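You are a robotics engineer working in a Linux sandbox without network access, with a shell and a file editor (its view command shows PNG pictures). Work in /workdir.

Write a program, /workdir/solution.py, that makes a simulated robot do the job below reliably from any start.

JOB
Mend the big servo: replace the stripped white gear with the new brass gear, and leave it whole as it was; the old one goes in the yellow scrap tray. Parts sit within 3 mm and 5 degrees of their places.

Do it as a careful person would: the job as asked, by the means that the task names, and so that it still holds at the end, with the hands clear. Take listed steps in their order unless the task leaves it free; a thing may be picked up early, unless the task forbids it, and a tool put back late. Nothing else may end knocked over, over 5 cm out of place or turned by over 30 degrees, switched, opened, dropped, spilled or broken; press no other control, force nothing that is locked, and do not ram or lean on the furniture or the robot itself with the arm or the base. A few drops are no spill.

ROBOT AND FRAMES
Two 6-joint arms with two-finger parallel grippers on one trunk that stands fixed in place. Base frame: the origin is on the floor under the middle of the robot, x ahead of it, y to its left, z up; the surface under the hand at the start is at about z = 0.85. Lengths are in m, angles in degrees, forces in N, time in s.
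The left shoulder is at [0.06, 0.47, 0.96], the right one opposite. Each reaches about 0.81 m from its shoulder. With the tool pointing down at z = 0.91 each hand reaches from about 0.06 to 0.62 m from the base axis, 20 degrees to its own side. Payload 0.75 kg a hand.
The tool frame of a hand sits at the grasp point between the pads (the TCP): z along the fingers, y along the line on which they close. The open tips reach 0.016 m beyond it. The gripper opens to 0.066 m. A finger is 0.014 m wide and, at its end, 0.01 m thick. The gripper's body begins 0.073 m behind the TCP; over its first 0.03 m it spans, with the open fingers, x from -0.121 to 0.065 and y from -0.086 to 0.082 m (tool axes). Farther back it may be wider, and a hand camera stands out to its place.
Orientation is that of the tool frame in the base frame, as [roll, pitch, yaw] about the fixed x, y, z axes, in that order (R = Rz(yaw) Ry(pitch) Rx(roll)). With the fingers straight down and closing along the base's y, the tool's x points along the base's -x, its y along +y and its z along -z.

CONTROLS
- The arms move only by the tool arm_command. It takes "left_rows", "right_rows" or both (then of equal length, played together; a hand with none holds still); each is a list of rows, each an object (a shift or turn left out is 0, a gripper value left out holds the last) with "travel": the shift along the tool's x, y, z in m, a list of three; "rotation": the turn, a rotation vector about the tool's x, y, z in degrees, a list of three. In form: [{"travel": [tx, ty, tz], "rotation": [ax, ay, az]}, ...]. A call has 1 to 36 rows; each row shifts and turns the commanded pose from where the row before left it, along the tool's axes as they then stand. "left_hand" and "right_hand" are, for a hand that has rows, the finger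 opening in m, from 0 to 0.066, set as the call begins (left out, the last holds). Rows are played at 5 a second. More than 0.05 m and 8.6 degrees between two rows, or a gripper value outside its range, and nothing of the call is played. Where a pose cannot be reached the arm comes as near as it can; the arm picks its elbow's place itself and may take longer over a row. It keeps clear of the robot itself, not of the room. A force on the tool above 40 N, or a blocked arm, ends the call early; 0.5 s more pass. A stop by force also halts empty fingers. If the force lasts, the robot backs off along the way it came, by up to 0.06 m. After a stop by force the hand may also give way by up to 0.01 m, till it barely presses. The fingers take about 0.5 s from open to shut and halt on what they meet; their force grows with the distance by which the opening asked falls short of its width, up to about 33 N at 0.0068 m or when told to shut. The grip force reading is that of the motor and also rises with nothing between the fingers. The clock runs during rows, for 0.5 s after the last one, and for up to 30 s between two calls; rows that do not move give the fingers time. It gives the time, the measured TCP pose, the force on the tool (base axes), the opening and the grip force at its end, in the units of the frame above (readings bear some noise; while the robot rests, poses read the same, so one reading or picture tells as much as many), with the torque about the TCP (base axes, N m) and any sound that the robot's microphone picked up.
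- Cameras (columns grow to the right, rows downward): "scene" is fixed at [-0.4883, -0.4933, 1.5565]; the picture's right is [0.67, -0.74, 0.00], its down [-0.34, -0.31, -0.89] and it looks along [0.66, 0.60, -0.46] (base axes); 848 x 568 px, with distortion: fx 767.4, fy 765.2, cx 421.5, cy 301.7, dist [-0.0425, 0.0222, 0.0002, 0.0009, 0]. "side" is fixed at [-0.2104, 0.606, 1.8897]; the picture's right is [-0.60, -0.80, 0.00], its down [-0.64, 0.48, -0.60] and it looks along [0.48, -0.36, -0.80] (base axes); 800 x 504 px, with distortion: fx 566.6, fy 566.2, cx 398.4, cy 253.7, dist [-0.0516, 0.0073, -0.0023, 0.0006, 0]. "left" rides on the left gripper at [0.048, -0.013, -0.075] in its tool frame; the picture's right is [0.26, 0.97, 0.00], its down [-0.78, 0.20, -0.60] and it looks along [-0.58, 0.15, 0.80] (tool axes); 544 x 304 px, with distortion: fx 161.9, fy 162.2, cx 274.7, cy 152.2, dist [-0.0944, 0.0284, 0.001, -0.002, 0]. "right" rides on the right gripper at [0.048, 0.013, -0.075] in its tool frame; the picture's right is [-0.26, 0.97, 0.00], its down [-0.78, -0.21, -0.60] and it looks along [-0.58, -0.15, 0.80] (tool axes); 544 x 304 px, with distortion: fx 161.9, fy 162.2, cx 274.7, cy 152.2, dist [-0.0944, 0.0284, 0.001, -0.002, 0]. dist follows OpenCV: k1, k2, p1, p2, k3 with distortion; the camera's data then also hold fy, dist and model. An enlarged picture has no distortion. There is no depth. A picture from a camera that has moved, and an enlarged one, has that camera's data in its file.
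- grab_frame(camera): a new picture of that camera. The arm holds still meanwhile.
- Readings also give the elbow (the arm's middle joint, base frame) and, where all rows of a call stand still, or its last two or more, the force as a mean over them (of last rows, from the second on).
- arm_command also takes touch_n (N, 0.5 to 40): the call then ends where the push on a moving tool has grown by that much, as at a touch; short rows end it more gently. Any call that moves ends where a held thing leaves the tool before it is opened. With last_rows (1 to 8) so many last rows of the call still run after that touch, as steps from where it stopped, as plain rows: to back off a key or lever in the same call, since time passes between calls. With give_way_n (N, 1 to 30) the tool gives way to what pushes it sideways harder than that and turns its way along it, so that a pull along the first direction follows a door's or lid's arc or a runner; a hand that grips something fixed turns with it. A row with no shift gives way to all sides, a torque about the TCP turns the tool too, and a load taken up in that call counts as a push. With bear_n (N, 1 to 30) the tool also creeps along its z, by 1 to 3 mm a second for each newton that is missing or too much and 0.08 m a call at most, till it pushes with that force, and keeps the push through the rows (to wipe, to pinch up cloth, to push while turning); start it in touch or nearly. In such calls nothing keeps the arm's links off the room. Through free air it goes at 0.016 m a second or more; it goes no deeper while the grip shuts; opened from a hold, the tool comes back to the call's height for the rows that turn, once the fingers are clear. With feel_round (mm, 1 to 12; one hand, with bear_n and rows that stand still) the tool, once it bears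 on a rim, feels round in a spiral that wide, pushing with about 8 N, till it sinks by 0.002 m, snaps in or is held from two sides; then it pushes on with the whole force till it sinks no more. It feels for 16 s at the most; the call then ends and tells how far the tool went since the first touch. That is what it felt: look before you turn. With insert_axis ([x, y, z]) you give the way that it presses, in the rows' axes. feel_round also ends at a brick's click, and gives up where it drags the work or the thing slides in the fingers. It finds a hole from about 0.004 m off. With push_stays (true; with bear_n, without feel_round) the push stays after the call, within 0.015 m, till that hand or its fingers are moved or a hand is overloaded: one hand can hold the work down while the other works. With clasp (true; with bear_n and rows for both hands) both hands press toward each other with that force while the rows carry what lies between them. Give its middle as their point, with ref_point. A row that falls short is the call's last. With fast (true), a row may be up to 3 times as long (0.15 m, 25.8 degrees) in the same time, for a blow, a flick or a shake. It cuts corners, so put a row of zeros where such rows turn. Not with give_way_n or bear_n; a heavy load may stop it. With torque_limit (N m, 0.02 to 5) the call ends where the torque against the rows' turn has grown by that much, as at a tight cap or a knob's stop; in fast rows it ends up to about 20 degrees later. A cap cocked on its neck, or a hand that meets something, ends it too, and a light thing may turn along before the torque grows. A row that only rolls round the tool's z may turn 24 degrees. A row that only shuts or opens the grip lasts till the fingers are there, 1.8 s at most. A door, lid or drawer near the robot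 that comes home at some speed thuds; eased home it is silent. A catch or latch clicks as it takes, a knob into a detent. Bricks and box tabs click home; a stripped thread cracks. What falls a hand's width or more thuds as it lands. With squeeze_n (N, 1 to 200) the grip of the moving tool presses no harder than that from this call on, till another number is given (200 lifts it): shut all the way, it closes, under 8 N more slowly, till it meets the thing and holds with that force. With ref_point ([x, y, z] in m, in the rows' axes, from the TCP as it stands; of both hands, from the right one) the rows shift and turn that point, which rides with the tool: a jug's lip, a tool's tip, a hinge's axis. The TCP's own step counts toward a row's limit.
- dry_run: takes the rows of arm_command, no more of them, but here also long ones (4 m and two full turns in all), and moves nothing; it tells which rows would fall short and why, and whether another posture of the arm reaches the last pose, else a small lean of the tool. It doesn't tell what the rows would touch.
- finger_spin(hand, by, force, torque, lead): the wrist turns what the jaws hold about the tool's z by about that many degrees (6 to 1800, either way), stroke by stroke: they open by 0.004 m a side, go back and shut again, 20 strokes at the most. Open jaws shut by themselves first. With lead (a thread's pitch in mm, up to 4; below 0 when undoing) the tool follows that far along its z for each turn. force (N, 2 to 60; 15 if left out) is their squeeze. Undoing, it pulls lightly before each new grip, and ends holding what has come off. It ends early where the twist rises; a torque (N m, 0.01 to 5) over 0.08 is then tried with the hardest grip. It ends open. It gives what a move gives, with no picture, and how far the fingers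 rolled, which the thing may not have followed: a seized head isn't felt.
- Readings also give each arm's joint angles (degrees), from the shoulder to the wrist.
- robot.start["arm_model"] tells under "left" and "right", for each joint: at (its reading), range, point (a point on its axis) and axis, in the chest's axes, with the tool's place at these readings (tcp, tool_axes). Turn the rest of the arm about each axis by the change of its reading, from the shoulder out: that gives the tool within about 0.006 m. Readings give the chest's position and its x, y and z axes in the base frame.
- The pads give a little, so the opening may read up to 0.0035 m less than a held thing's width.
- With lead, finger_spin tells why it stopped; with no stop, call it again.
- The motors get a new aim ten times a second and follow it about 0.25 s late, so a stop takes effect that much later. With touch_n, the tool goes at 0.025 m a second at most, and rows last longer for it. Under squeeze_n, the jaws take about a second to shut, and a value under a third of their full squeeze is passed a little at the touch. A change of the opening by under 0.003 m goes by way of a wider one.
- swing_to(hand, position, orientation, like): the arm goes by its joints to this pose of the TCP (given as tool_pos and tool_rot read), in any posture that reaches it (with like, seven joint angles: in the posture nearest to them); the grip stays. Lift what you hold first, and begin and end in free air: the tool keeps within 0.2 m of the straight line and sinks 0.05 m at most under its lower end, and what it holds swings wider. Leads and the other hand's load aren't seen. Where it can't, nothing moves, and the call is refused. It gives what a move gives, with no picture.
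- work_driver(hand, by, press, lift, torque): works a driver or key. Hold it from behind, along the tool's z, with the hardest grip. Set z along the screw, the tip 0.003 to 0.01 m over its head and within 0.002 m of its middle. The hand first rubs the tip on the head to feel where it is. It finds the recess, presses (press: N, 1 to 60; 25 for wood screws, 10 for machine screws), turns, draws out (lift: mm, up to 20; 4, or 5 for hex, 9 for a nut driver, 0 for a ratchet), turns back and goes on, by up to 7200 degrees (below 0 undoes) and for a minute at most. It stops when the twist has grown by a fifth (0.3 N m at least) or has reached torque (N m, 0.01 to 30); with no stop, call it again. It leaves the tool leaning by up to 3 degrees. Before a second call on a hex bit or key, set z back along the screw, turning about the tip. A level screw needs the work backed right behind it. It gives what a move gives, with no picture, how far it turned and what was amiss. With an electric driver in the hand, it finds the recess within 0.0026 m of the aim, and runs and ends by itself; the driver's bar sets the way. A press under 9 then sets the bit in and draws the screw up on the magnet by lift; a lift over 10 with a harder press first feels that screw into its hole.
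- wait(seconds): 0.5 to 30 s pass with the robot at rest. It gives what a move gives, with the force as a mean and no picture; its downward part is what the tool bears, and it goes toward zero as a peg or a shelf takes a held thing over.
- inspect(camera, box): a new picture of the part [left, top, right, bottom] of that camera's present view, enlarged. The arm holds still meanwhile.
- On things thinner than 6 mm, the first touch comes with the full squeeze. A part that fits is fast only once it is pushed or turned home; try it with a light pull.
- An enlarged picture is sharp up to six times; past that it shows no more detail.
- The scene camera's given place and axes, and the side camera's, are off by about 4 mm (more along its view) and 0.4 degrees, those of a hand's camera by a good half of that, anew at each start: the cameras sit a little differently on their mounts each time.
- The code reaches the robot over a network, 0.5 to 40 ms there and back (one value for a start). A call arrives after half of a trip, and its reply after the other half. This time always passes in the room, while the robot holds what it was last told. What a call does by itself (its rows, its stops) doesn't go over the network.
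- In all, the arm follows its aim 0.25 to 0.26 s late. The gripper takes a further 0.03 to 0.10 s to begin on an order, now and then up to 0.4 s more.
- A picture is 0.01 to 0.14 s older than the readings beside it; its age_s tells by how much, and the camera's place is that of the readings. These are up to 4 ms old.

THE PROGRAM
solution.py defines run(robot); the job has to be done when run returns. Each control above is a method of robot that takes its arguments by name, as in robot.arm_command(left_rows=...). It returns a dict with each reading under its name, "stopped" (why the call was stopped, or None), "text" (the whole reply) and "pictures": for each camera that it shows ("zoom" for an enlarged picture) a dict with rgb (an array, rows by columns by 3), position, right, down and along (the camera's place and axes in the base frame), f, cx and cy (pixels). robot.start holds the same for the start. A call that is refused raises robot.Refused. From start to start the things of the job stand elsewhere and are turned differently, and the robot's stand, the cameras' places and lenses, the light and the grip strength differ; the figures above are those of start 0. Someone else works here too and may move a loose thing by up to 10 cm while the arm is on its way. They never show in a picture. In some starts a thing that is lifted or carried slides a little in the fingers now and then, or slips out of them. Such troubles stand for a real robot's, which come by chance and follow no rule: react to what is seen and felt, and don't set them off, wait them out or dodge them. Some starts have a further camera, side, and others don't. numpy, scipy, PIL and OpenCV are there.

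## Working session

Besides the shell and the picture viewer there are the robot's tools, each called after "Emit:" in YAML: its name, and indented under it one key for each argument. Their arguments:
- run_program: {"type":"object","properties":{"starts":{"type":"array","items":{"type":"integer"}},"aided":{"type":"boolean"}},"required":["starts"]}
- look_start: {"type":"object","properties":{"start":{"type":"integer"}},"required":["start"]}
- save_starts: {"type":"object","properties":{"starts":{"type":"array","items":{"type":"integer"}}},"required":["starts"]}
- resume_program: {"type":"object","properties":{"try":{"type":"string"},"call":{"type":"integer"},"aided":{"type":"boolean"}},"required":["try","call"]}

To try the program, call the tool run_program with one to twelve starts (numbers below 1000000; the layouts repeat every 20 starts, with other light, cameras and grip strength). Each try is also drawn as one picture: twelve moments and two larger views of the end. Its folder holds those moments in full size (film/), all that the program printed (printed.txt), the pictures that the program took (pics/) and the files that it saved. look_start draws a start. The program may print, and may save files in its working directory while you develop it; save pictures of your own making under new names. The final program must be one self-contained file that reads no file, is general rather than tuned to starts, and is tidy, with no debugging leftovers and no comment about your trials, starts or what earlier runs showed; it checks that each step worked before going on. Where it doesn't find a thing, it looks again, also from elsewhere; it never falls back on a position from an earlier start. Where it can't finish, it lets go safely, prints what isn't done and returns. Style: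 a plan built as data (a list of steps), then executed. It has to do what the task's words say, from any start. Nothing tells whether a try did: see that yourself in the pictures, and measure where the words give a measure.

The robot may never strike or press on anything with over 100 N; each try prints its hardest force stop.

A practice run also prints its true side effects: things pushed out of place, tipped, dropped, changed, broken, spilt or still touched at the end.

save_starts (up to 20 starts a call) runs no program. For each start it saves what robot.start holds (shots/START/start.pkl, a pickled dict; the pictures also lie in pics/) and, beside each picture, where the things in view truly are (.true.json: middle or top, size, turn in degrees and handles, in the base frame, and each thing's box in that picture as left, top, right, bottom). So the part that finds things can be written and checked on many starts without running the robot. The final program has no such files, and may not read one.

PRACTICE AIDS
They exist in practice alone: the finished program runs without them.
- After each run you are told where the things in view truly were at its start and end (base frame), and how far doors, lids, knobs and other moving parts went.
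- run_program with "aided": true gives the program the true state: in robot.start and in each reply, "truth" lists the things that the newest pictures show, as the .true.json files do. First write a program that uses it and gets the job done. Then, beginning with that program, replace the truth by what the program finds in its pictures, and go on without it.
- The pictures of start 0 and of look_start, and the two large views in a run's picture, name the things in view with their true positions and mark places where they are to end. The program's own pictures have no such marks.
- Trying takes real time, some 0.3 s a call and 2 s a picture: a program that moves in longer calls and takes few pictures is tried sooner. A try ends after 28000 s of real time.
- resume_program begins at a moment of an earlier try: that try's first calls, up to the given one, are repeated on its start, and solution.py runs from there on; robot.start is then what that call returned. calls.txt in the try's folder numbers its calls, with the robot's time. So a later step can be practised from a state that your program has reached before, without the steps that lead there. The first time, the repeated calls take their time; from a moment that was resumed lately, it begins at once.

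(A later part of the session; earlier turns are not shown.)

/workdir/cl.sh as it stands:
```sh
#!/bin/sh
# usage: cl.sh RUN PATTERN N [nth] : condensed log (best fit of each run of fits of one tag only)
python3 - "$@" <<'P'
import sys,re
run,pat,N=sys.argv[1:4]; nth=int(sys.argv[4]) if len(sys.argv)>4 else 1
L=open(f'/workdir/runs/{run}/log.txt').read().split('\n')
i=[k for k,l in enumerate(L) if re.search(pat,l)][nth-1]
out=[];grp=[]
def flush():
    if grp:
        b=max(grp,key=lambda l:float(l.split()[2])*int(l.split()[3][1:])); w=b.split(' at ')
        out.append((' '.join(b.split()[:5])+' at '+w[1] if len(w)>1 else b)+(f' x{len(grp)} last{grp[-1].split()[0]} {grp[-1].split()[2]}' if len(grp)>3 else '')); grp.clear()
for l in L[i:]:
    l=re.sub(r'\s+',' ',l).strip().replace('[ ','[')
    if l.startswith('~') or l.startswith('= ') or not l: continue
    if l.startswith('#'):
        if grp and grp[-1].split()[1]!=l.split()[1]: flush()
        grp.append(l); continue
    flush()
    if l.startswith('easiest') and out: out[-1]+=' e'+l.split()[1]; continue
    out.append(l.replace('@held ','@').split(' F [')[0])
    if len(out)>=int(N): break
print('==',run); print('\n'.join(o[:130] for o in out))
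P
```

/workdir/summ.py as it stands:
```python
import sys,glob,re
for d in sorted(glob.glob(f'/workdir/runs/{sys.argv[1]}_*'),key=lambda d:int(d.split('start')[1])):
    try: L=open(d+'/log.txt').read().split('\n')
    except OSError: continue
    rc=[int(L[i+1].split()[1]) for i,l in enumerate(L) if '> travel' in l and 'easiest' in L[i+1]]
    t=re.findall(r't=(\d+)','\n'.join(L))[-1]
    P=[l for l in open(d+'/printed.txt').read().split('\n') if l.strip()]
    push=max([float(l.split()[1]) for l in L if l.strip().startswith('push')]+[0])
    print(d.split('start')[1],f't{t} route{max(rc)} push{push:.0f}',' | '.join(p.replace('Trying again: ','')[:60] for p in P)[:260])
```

```bash
cd /workdir && cp -r src src_031; python3 summ.py 031; grep -n "TROUBLE\|> shift\|> engage\|> put_on" runs/031_start171/log.txt | cut -c1-100; ./cl.sh 031_start171 'shift horn servo' 150
```

```text
160 t347 route44 push0 The servo is mended.
161 t342 route43 push0 The servo is mended.
162 t354 route36 push11 The servo is mended.
163 t365 route42 push12 The servo is mended.
164 t339 route40 push0 The servo is mended.
165 t447 route47 push11 The servo is mended.
166 t399 route44 push0 The servo is mended.
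167 t361 route35 push0 The servo is mended.
168 t357 route48 push11 The servo is mended.
169 t368 route347 push10 The servo is mended.
170 t404 route45 push0 the brass gear has left the fingers. | the left arm stopped: stopped in row 2 (left hand): the held | The servo is mended.
171 t586 route44 push13 the servo was not made out. | the horn did not go onto its pin. | The servo is mended.
47: > shift horn bench t=12
91: > shift cover bench t=55
143: > shift white gear tray t=93
193: > shift brass gear servo t=148
221:  > put_on brass gear t=195
236:   > engage brass gear [ 0.0  0.0  0.0] t=209
300: > shift cover servo t=251
326:  > put_on cover t=276
338:   TROUBLE the servo was not made out
341:  > put_on cover t=287
357:   > engage cover [ 0.0  0.0  0.0] t=294
424: > shift horn servo t=332
453:  > put_on horn t=352
467:   > engage horn [ 0.0  0.0  0.0] t=360
507:   > engage horn [ 0.0  0.0  0.0] t=380
551:   > engage horn [ 0.0  0.0  0.0] t=407
580:   > engage horn [-0.0  0.0  0.0] t=424
609:   > engage horn [ 0.0  0.0  0.0] t=439
645:   > engage horn [ 0.0 -0.0  0.0] t=460
685:   TROUBLE the horn did not go onto its pin
690:  > put_on horn t=483
702:   > engage horn [ 0.0  0.0  0.0] t=486
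734:   > engage horn [ 0.0  0.0  0.0] t=508
759:   > engage horn [ 0.0  0.0  0.0] t=523
795:   > engage horn [-0.0  0.0  0.0] t=544
821:   > engage horn [ 0.0  0.0  0.0] t=558
== 031_start171
> shift horn servo t=332
> take horn t=332
> choose_grip horn t=332 e1
> travel [-64.0 -101.9 2.2] h-90 l9 0.0465 t=332 e9
#119 servo 0.35 n92 h0 d [-9.5 -16.3 11.4] [2.6 -0.7 -10.5]
#120 horn 0.98 n236 h72 at [-62.5 -102.0 -48.3] [1.6 -0.0 -0.2]
> choose_grip horn t=336 e0
#122 horn 0.97 n307 h84 at [-61.7 -103.1 -49.5] [1.4 -0.2 0.2]
@horn w30.2 grip [-0.8 -0.2 1.4] [-0.2 -0.3 0.5] off [-62.6 -84.1 -75.8] [1.4 -0.0 0.7]
> lift horn t=351
#124 horn 0.92 n247 h78 at [-61.9 -104.7 -18.6] [1.8 0.7 0.7]
@horn w30.2 grip [-0.8 -0.3 1.4] [0.1 -0.3 0.6] off [-61.9 -85.7 -45.1] [1.8 0.7 0.7]
> put_on horn t=352
> travel [0.3 -19.3 53.6] h-91 l10 t=352 e10
#125 servo 0.98 n306 h0 d [1.3 -1.4 -0.2] [0.2 -0.1 -0.1]
#126 horn 0.94 n253 h78 at [-1.2 -19.5 49.6] [0.1 0.0 0.0]
@horn w30.2 grip [-0.9 -0.2 1.6] [-0.2 -0.4 0.5] off [-1.2 -0.5 23.1] [0.1 0.0 0.0]
#127 servo 0.99 n360 h0 d [0.1 0.0 0.1] [0.0 -0.0 0.0]
#128 horn 0.91 n245 h78 at [0.0 -20.6 41.0] [0.0 0.1 -0.1]
@horn w30.2 grip [-0.9 -0.2 1.6] [-0.2 -0.4 0.5] off [0.0 -1.6 14.5] [0.0 0.1 -0.1]
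> engage horn [0.0 0.0 0.0] t=360
#129 servo 0.99 n368 h0 d [0.2 -0.0 0.3] [-0.0 -0.0 0.1]
#130 horn 0.91 n246 h78 at [0.2 -19.3 35.7] [0.2 0.2 0.0]
@horn w30.2 grip [-0.9 -0.2 1.6] [-0.2 -0.4 0.5] off [0.2 -0.3 9.2] [0.2 0.2 0.0]
#131 servo 0.99 n408 h0 d [0.1 0.1 -0.3] [0.0 -0.0 0.0]
#132 horn 0.91 n246 h78 at [2.7 -21.1 36.2] [-0.3 -0.5 -0.0]
@horn w30.2 grip [-0.9 -0.2 1.6] [-0.2 -0.4 0.5] off [2.7 -2.1 9.7] [-0.3 -0.5 -0.0]
#133 servo 0.99 n392 h0 d [-0.0 0.1 0.1] [0.0 -0.0 0.0]
#134 horn 0.91 n247 h78 at [1.7 -20.3 35.8] [-0.1 -0.3 -0.1]
@horn w30.2 grip [-0.9 -0.2 1.6] [-0.2 -0.4 0.5] off [1.7 -1.3 9.3] [-0.1 -0.3 -0.1]
#135 servo 0.99 n390 h0 d [-0.0 -0.1 0.0] [0.0 -0.0 0.0]
#136 horn 0.92 n248 h78 at [1.6 -20.2 36.0] [-0.1 -0.3 -0.1]
@horn w30.2 grip [-0.9 -0.2 1.6] [-0.2 -0.4 0.5] off [1.6 -1.2 9.5] [-0.1 -0.3 -0.1]
#137 servo 0.99 n383 h0 d [0.1 -0.1 -0.3] [-0.0 -0.0 0.0]
#138 horn 0.91 n247 h78 at [0.9 -19.7 35.3] [-0.0 -0.2 -0.1]
@horn w30.2 grip [-0.9 -0.2 1.6] [-0.2 -0.4 0.5] off [0.9 -0.7 8.8] [-0.0 -0.2 -0.1]
#139 servo 0.99 n386 h0 d [-0.1 -0.1 0.0] [-0.0 0.0 0.0]
#140 horn 0.92 n248 h78 at [0.9 -19.5 35.4] [-0.0 -0.2 -0.1]
@horn w30.2 grip [-0.9 -0.2 1.6] [-0.2 -0.3 0.5] off [0.9 -0.5 8.9] [-0.0 -0.2 -0.1]
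#141 servo 0.99 n392 h0 d [0.0 0.2 0.4] [0.0 -0.0 0.0]
#142 horn 0.91 n246 h78 at [1.5 -20.0 35.3] [-0.1 -0.4 -0.0]
@horn w30.2 grip [-0.9 -0.2 1.6] [-0.2 -0.4 0.5] off [1.5 -1.0 8.8] [-0.1 -0.4 -0.0]
#143 servo 0.98 n389 h0 d [-0.0 0.0 -0.1] [-0.0 -0.0 -0.0]
#144 horn 0.93 n249 h78 at [1.5 -19.9 35.3] [-0.1 -0.4 -0.0]
@horn w30.2 grip [-0.9 -0.2 1.6] [-0.2 -0.3 0.5] off [1.5 -0.9 8.8] [-0.1 -0.4 -0.0]
> engage horn [0.0 0.0 0.0] t=380
#145 servo 0.99 n383 h0 d [-0.2 -0.0 0.0] [-0.0 0.0 -0.0]
#146 horn 0.92 n248 h78 at [1.3 -19.6 37.3] [0.0 -0.1 0.2]
@horn w30.2 grip [-0.9 -0.2 1.6] [-0.1 -0.4 0.5] off [1.3 -0.6 10.8] [0.0 -0.1 0.2]
#147 servo 0.98 n379 h0 d [0.3 -0.2 -0.2] [0.0 -0.0 0.0]
#148 horn 0.92 n248 h78 at [0.9 -20.2 35.8] [0.1 -0.3 0.0]
@horn w30.2 grip [-0.9 -0.2 1.6] [-0.1 -0.4 0.5] off [0.9 -1.2 9.3] [0.1 -0.3 0.0]
#149 servo 0.98 n368 h0 d [-0.1 0.0 0.2] [0.0 -0.0 0.0]
#150 horn 0.92 n248 h78 at [0.3 -20.8 35.1] [-0.3 0.1 -0.0]
@horn w30.2 grip [-0.9 -0.2 1.6] [-0.1 -0.4 0.6] off [0.3 -1.8 8.6] [-0.3 0.1 -0.0]
#151 servo 0.99 n382 h0 d [0.2 0.2 0.1] [0.0 -0.0 0.0]
#152 horn 0.91 n247 h78 at [0.8 -20.0 34.4] [-0.1 -0.0 -0.1]
@horn w30.2 grip [-0.9 -0.2 1.6] [-0.2 -0.4 0.5] off [0.8 -1.0 7.9] [-0.1 -0.0 -0.1]
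#153 servo 0.99 n388 h0 d [-0.3 -0.0 -0.1] [-0.0 -0.0 -0.0]
#154 horn 0.92 n248 h78 at [1.3 -19.8 34.1] [-0.0 -0.2 -0.1]
@horn w30.2 grip [-0.9 -0.2 1.6] [-0.2 -0.4 0.6] off [1.3 -0.8 7.6] [-0.0 -0.2 -0.1]
#155 servo 0.99 n388 h0 d [0.0 0.0 0.0] [-0.0 -0.0 0.0]
#156 horn 0.92 n248 h78 at [1.2 -19.7 33.7] [0.0 -0.2 -0.1]
@horn w30.2 grip [-0.9 -0.2 1.6] [-0.2 -0.4 0.5] off [1.2 -0.7 7.2] [0.0 -0.2 -0.1]
#157 servo 0.99 n383 h0 d [0.2 0.0 0.2] [-0.0 0.0 -0.0]
#158 horn 0.91 n246 h78 at [1.0 -19.6 33.5] [0.1 -0.1 0.3]
@horn w30.2 grip [-0.9 -0.2 1.6] [-0.2 -0.3 0.5] off [1.0 -0.6 7.0] [0.1 -0.1 0.3]
> engage horn [0.0 0.0 0.0] t=407
#159 servo 0.99 n387 h0 d [-0.4 -0.1 -0.0] [0.0 0.0 -0.0]
#160 horn 0.92 n249 h78 at [1.6 -20.4 38.7] [0.1 -0.1 -0.1]
@horn w30.2 grip [-0.9 -0.2 1.6] [-0.2 -0.3 0.5] off [1.6 -1.4 12.2] [0.1 -0.1 -0.1]
#161 servo 0.98 n389 h0 d [0.3 0.0 0.1] [-0.0 -0.0 0.0]
#162 horn 0.93 n249 h78 at [1.2 -20.2 33.9] [-0.2 -0.0 0.1]
@horn w30.2 grip [-0.9 -0.2 1.6] [-0.2 -0.3 0.6] off [1.2 -1.2 7.4] [-0.2 -0.0 0.1]
#163 servo 0.98 n382 h0 d [0.0 0.0 -0.1] [-0.0 -0.0 0.0]
#164 horn 0.92 n247 h78 at [1.0 -20.1 33.8] [-0.1 0.0 0.1]
@horn w30.2 grip [-0.9 -0.2 1.6] [-0.1 -0.3 0.6] off [1.0 -1.1 7.3] [-0.1 0.0 0.1]
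#165 servo 0.99 n389 h0 d [-0.0 0.2 0.0] [-0.0 -0.0 0.0]
#166 horn 0.92 n247 h78 at [0.9 -19.9 33.4] [-0.0 0.0 -0.2]
@horn w30.2 grip [-0.9 -0.2 1.6] [-0.1 -0.2 0.6] off [0.9 -0.9 6.9] [-0.0 0.0 -0.2]
#167 servo 0.99 n383 h0 d [0.0 -0.1 0.0] [-0.0 -0.0 0.0]
#168 horn 0.92 n247 h78 at [0.8 -19.7 33.1] [0.1 0.0 -0.3]
@horn w30.2 grip [-0.9 -0.2 1.6] [-0.1 -0.2 0.6] off [0.8 -0.7 6.6] [0.1 0.0 -0.3]
> engage horn [-0.0 0.0 0.0] t=424
push 11.4
push 13.2
push 11.2
push 11.3
#169 servo 0.99 n371 h0 d [-0.4 0.1 -0.1] [-0.0 -0.0 0.0]
#170 horn 0.91 n246 h78 at [0.1 -19.7 36.8] [0.0 -0.2 0.1]
@horn w30.2 grip [-0.9 -0.2 1.6] [-0.1 -0.1 0.6] off [0.1 -0.7 10.3] [0.0 -0.2 0.1]
#171 servo 0.99 n361 h0 d [0.3 -0.3 0.2] [-0.0 0.0 -0.0]
#172 horn 0.92 n247 h78 at [-0.9 -20.2 36.6] [-0.1 -0.1 -0.3]
@horn w30.2 grip [-0.9 -0.2 1.6] [-0.1 -0.1 0.6] off [-0.9 -1.2 10.1] [-0.1 -0.1 -0.3]
#173 servo 0.99 n369 h0 d [0.1 0.2 -0.3] [-0.0 0.0 -0.0]
#174 horn 0.92 n249 h78 at [0.1 -20.3 36.6] [-0.1 -0.3 0.0]
@horn w30.2 grip [-0.9 -0.2 1.6] [-0.1 -0.2 0.6] off [0.1 -1.3 10.1] [-0.1 -0.3 0.0]
#175 servo 0.98 n361 h0 d [-0.3 -0.1 0.2] [-0.0 -0.0 -0.0]
#176 horn 0.92 n248 h78 at [-0.7 -19.6 36.2] [0.0 -0.1 -0.0]
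@horn w30.2 grip [-0.9 -0.2 1.6] [-0.1 -0.1 0.6] off [-0.7 -0.6 9.7] [0.0 -0.1 -0.0]
> engage horn [0.0 0.0 0.0] t=439
#177 servo 0.98 n358 h0 d [0.0 -0.2 -0.1] [-0.0 -0.0 -0.0]
#178 horn 0.91 n246 h78 at [-1.1 -18.3 36.4] [0.0 0.4 -0.1]
@horn w30.2 grip [-0.9 -0.2 1.6] [-0.1 -0.1 0.6] off [-1.1 0.7 9.9] [0.0 0.4 -0.1]
#179 servo 0.98 n378 h0 d [-0.2 0.1 -0.3] [-0.0 -0.0 -0.0]
#180 horn 0.91 n246 h78 at [1.1 -19.3 38.9] [0.2 -0.3 0.0]
@horn w30.2 grip [-0.9 -0.2 1.6] [-0.1 -0.1 0.6] off [1.1 -0.3 12.4] [0.2 -0.3 0.0]
#181 servo 0.99 n369 h0 d [0.3 0.0 0.2] [0.0 -0.0 -0.0]
#182 horn 0.93 n250 h78 at [0.3 -20.0 38.4] [-0.0 -0.0 0.0]
@horn w30.2 grip [-0.9 -0.2 1.6] [-0.1 -0.1 0.6] off [0.3 -1.0 11.9] [-0.0 -0.0 0.0]
#183 servo 0.99 n365 h0 d [0.0 -0.0 0.0] [-0.0 0.0 -0.0]
#184 horn 0.91 n247 h78 at [0.0 -19.7 38.2] [-0.0 -0.0 0.1]
@horn w30.2 grip [-0.9 -0.2 1.6] [-0.1 -0.1 0.6] off [0.0 -0.7 11.7] [-0.0 -0.0 0.1]
#185 servo 0.98 n365 h0 d [-0.0 0.0 -0.1] [-0.0 0.0 -0.0]
#186 horn 0.93 n250 h78 at [-0.0 -19.6 38.2] [0.0 -0.0 0.1]
@horn w30.2 grip [-0.9 -0.2 1.6] [-0.1 -0.1 0.6] off [-0.0 -0.6 11.7] [0.0 -0.0 0.1]
#187 servo 0.99 n375 h0 d [-0.1 0.1 0.1] [-0.0 0.0 -0.0]
#188 horn 0.92 n249 h78 at [0.5 -19.1 38.1] [-0.0 -0.0 0.0]
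@horn w30.2 grip [-0.9 -0.2 1.6] [-0.1 -0.1 0.6] off [0.5 -0.1 11.6] [-0.0 -0.0 0.0]
> engage horn [0.0 -0.0 0.0] t=460
#189 servo 0.99 n377 h0 d [0.1 0.2 -0.2] [0.0 -0.0 0.0]
#190 horn 0.91 n246 h78 at [0.7 -20.5 36.9] [0.3 -0.1 -0.0]
@horn w30.2 grip [-0.9 -0.2 1.6] [-0.2 -0.1 0.6] off [0.7 -1.5 10.4] [0.3 -0.1 -0.0]
#191 servo 0.99 n383 h0 d [-0.1 -0.0 0.1] [0.0 0.0 0.0]
#192 horn 0.91 n247 h78 at [1.2 -21.0 36.5] [0.0 -0.2 0.0]
@horn w30.2 grip [-0.9 -0.2 1.6] [-0.1 -0.2 0.6] off [1.2 -2.0 10.0] [0.0 -0.2 0.0]
#193 servo 0.99 n381 h0 d [0.1 -0.1 0.1] [0.0 0.0 0.0]
#194 horn 0.93 n250 h78 at [0.9 -20.8 36.1] [0.0 -0.2 0.0]
@horn w30.2 grip [-0.9 -0.2 1.6] [-0.1 -0.1 0.6] off [0.9 -1.8 9.6] [0.0 -0.2 0.0]
#195 servo 0.99 n383 h0 d [-0.0 0.0 0.0] [0.0 -0.0 0.0]
#196 horn 0.93 n250 h78 at [0.9 -20.8 35.4] [-0.0 -0.2 0.0]
@horn w30.2 grip [-0.9 -0.2 1.6] [-0.1 -0.2 0.6] off [0.9 -1.8 8.9] [-0.0 -0.2 0.0]
#197 servo 0.98 n370 h0 d [0.1 0.1 -0.2] [0.0 -0.0 0.0]
#198 horn 0.93 n250 h78 at [0.0 -21.6 35.3] [-0.3 -0.0 -0.1]
@horn w30.2 grip [-0.9 -0.2 1.6] [-0.1 -0.2 0.6] off [0.0 -2.6 8.8] [-0.3 -0.0 -0.1]
#199 servo 0.99 n389 h0 d [-0.2 -0.0 -0.1] [-0.0 -0.0 0.0]
#200 horn 0.92 n249 h78 at [1.4 -19.6 34.7] [0.3 -0.4 -0.2]
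@horn w30.2 grip [-0.9 -0.2 1.6] [-0.2 -0.1 0.6] off [1.4 -0.6 8.2] [0.3 -0.4 -0.2]
#201 servo 0.99 n388 h0 d [0.3 -0.2 0.1] [-0.0 0.0 0.0]
#202 horn 0.92 n248 h78 at [1.2 -20.5 34.4] [-0.0 -0.4 0.1]
@horn w30.2 grip [-0.9 -0.2 1.6] [-0.1 -0.1 0.6] off [1.2 -1.5 7.9] [-0.0 -0.4 0.1]
#203 servo 0.99 n384 h0 d [-0.1 -0.0 0.0] [-0.0 -0.0 0.0]
#204 horn 0.92 n248 h78 at [1.0 -20.6 34.3] [-0.0 -0.3 0.1]
@horn w30.2 grip [-0.9 -0.2 1.6] [-0.1 -0.1 0.6] off [1.0 -1.6 7.8] [-0.0 -0.3 0.1]
#205 servo 0.98 n384 h0 d [-0.1 -0.0 0.4] [-0.0 -0.0 0.0]
#206 horn 0.92 n248 h78 at [0.8 -20.5 33.9] [-0.2 -0.1 0.2]
@horn w30.2 grip [-0.9 -0.2 1.6] [-0.1 -0.1 0.6] off [0.8 -1.5 7.4] [-0.2 -0.1 0.2]
TROUBLE the horn did not go onto its pin
> lift horn t=479
> put_on horn t=483
```

```bash
cd /workdir && ./cl.sh 031_start170 'shift brass' 70; ./cl.sh 031_start169 '> scrap' 22
```

```text
== 031_start170
> shift brass gear servo t=152
> take brass gear t=152
> choose_grip brass gear t=152 e1
> travel [75.8 -157.2 2.3] h134 l-20 0.0415 t=152 e6
#44 servo 0.00 n0 h0 d [0.0 0.0 0.0] [0.0 0.0 0.0]
#46 brass 0.96 n268 h21 at [71.2 -150.4 -48.9] [0.2 0.1 43.3]
> choose_grip brass gear t=156 e0
#48 brass 0.97 n364 h20 at [71.6 -150.6 -50.2] [0.0 0.4 43.3]
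@brass gear w25.8 grip [-0.0 -0.2 -1.2] [0.2 0.3 -0.1] off [72.0 -151.5 -50.2] [0.2 -0.1 43.1]
> lift brass gear t=184
@brass gear w0.0 grip [-0.0 -0.2 -1.2] [0.2 0.3 -0.1] off [70.4 -150.8 -25.4] [1.2 0.1 43.3]
TROUBLE the brass gear has left the fingers
STOPPED stopped in row 2 (left hand): the held thing left the tool; the commanded pose is now the measured one
> find brass gear t=188
> recognise brass gear t=188
TRUE new brass gear [72.0 -152.0 -42.0] yaw 32.0 tilt 0
#50 brass 0.92 n181 h14 at [70.5 -149.5 -50.3] [0.0 0.6 37.8]
> take brass gear t=188
> choose_grip brass gear t=188 e0
> travel [71.6 -150.9 2.4] h128 l-20 0.0415 t=188 e2
#51 servo 0.00 n0 h0 d [0.0 0.0 0.0] [0.0 0.0 0.0]
#53 brass 0.97 n260 h20 at [70.8 -149.8 -50.1] [0.0 0.2 37.9]
> choose_grip brass gear t=191 e0
#55 brass 0.96 n368 h21 at [71.6 -149.3 -49.9] [-0.3 0.1 38.0]
@brass gear w25.7 grip [0.9 -0.2 2.2] [0.2 0.3 -0.4] off [72.7 -150.2 -50.3] [-0.2 -0.3 37.6]
> lift brass gear t=215
#57 brass 0.95 n290 h25 at [71.8 -147.2 -24.1] [1.5 0.2 37.5]
@brass gear w25.7 grip [0.8 -0.2 2.1] [0.1 -0.2 -0.5] off [71.8 -148.3 -24.4] [1.5 0.2 37.5]
> put_on brass gear t=217
> travel [-0.2 4.4 53.3] h90 l-20 t=217 e23
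#58 servo 0.97 n294 h0 d [-0.3 -1.0 0.4] [-0.1 -0.0 -0.1]
#59 brass 0.96 n323 h30 at [-0.5 7.8 49.4] [-0.4 0.0 -0.3]
@brass gear w25.7 grip [0.7 -0.2 2.2] [0.1 -0.1 -0.5] off [-0.5 6.7 49.1] [-0.4 0.0 -0.3]
#60 servo 0.95 n264 h0 d [-0.1 0.5 0.3] [0.0 0.0 0.0]
#61 brass 0.96 n324 h30 at [1.6 5.3 28.7] [-0.1 -0.3 -0.2]
@brass gear w25.7 grip [0.7 -0.2 2.2] [-0.0 -0.1 -0.5] off [1.6 4.2 28.4] [-0.1 -0.3 -0.2]
#62 servo 0.95 n257 h0 d [0.1 -0.1 0.1] [-0.0 0.0 0.0]
#63 brass 0.89 n303 h30 at [1.4 6.0 23.5] [-0.3 -0.1 -0.4]
@brass gear w25.7 grip [0.7 -0.2 2.2] [-0.1 -0.1 -0.6] off [1.4 4.9 23.2] [-0.3 -0.1 -0.4]
> engage brass gear [0.0 0.0 0.0] t=227
#64 servo 0.94 n255 h0 d [-0.2 0.0 0.3] [0.0 -0.0 0.0]
#65 brass 0.91 n308 h30 at [1.5 1.5 20.5] [0.1 -0.1 0.0]
@brass gear w25.7 grip [0.7 -0.2 2.2] [-0.0 -0.1 -0.6] off [1.5 0.4 20.2] [0.1 -0.1 0.0]
#66 servo 0.94 n254 h0 d [0.3 0.3 -0.0] [-0.0 -0.0 0.0]
#67 brass 0.88 n299 h30 at [1.5 1.1 20.7] [-0.2 -0.2 -0.1]
@brass gear w25.6 grip [0.7 -0.2 2.2] [-0.1 -0.1 -0.6] off [1.5 0.0 20.4] [-0.2 -0.2 -0.1]
#68 servo 0.95 n257 h0 d [-0.0 -0.3 -0.1] [0.0 -0.0 0.0]
#69 brass 0.88 n301 h30 at [1.1 1.7 20.2] [-0.1 0.1 -0.1]
@brass gear w25.6 grip [0.7 -0.2 2.2] [-0.2 -0.1 -0.6] off [1.1 0.6 19.9] [-0.1 0.1 -0.1]
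#70 servo 0.94 n256 h0 d [0.1 -0.0 0.0] [0.0 -0.0 0.0]
#71 brass 0.91 n308 h30 at [1.8 2.3 19.3] [0.3 -0.5 -0.2]
@brass gear w25.6 grip [0.7 -0.2 2.2] [-0.1 -0.1 -0.7] off [1.8 1.2 19.0] [0.3 -0.5 -0.2]
#72 servo 0.95 n257 h0 d [-0.2 0.1 -0.1] [-0.0 -0.0 -0.0]
#73 brass 0.87 n303 h30 at [0.5 -0.1 18.7] [-0.4 0.1 0.2]
@brass gear w25.6 grip [0.7 -0.2 2.2] [-0.2 -0.1 -0.7] off [0.5 -1.2 18.4] [-0.4 0.1 0.2]
#74 servo 0.94 n254 h0 d [0.3 0.2 0.1] [0.0 -0.0 -0.0]
#75 brass 0.91 n307 h30 at [0.7 0.8 17.9] [0.1 -0.2 0.2]
@brass gear w25.6 grip [0.7 -0.2 2.2] [-0.0 -0.2 -0.6] off [0.7 -0.3 17.6] [0.1 -0.2 0.2]
#76 servo 0.93 n247 h0 d [-0.2 -0.1 -0.2] [-0.0 -0.0 0.0]
#77 brass 0.89 n306 h30 at [0.4 1.0 16.2] [-0.3 0.3 -0.6]
@brass gear w25.6 grip [0.7 -0.2 2.2] [-0.2 -0.0 -0.7] off [0.4 -0.1 15.9] [-0.3 0.3 -0.6]
#78 servo 0.93 n249 h0 d [0.1 0.1 0.2] [0.0 -0.0 0.0]
#79 brass 0.90 n310 h30 at [0.7 1.3 11.3] [0.5 0.1 -0.1]
@brass gear w25.6 grip [0.6 -0.2 2.3] [0.1 -0.3 -0.7] off [0.7 0.2 11.0] [0.5 0.1 -0.1]
> press_home brass gear t=252
#80 servo 0.88 n224 h0 d [0.3 -0.1 0.1] [0.0 0.0 0.0]
#83 brass 0.80 n230 h14 at [0.7 0.6 0.0] [-0.2 0.1 -0.2]
@brass gear w25.6 grip [0.8 -0.2 2.1] [0.2 0.1 -0.7] off [0.7 -0.5 -0.3] [-0.2 0.1 -0.2]
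> let_go brass gear askew t=257
TRUE new brass gear [0.0 1.0 8.0] yaw -7.0 tilt 0
== 031_start169
> scrap white gear t=130
> choose_drop white gear t=130 e36
> travel [-7.2 -221.8 41.7] h122 l-50 t=130 e22
TRUE plywood sheet [358.0 -373.0 -49.0] yaw -74.0 tilt 0
#36 white 0.48 n139 h25 at [-7.8 -223.7 45.9] [-30.2 -8.6 31.7]
@white gear w24.9 grip [-0.0 -0.2 1.9] [0.6 0.1 1.0] off [-7.8 -224.8 45.6] [-30.2 -8.6 31.7]
#39 tray 0.81 n189 h0 at [-15.6 -232.7 -44.6] [-2.0 0.8 -1.4]
> choose_drop white gear t=136 e34
> let_go white gear lost 0.01 t=143
TRUE stripped white gear [-20.0 -212.0 -33.0] yaw -141.0 tilt 90
> shift brass gear servo t=148
> take brass gear t=148
> choose_grip brass gear t=148 e6
> travel [-34.3 -120.8 2.3] h119 l-20 0.0415 t=148 e14
#40 servo 0.90 n475 h0 d [0.2 -1.1 -4.6] [-1.0 -0.7 -0.4]
#41 brass 0.95 n279 h22 at [-36.5 -119.1 -49.1] [0.1 0.9 29.2]
> choose_grip brass gear t=151 e7
#43 brass 0.94 n359 h25 at [-35.9 -119.0 -49.9] [0.0 0.9 29.1]
@brass gear w26.0 grip [-0.7 -0.2 -1.5] [-0.5 0.2 0.2] off [-36.3 -120.8 -50.0] [-0.2 1.1 29.3]
> lift brass gear t=164
#45 brass 0.92 n285 h27 at [-36.5 -119.7 -26.7] [0.8 1.6 29.1]
@brass gear w26.0 grip [-0.7 -0.2 -1.4] [-0.6 0.0 0.1] off [-36.5 -120.8 -27.0] [0.8 1.6 29.1]
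```

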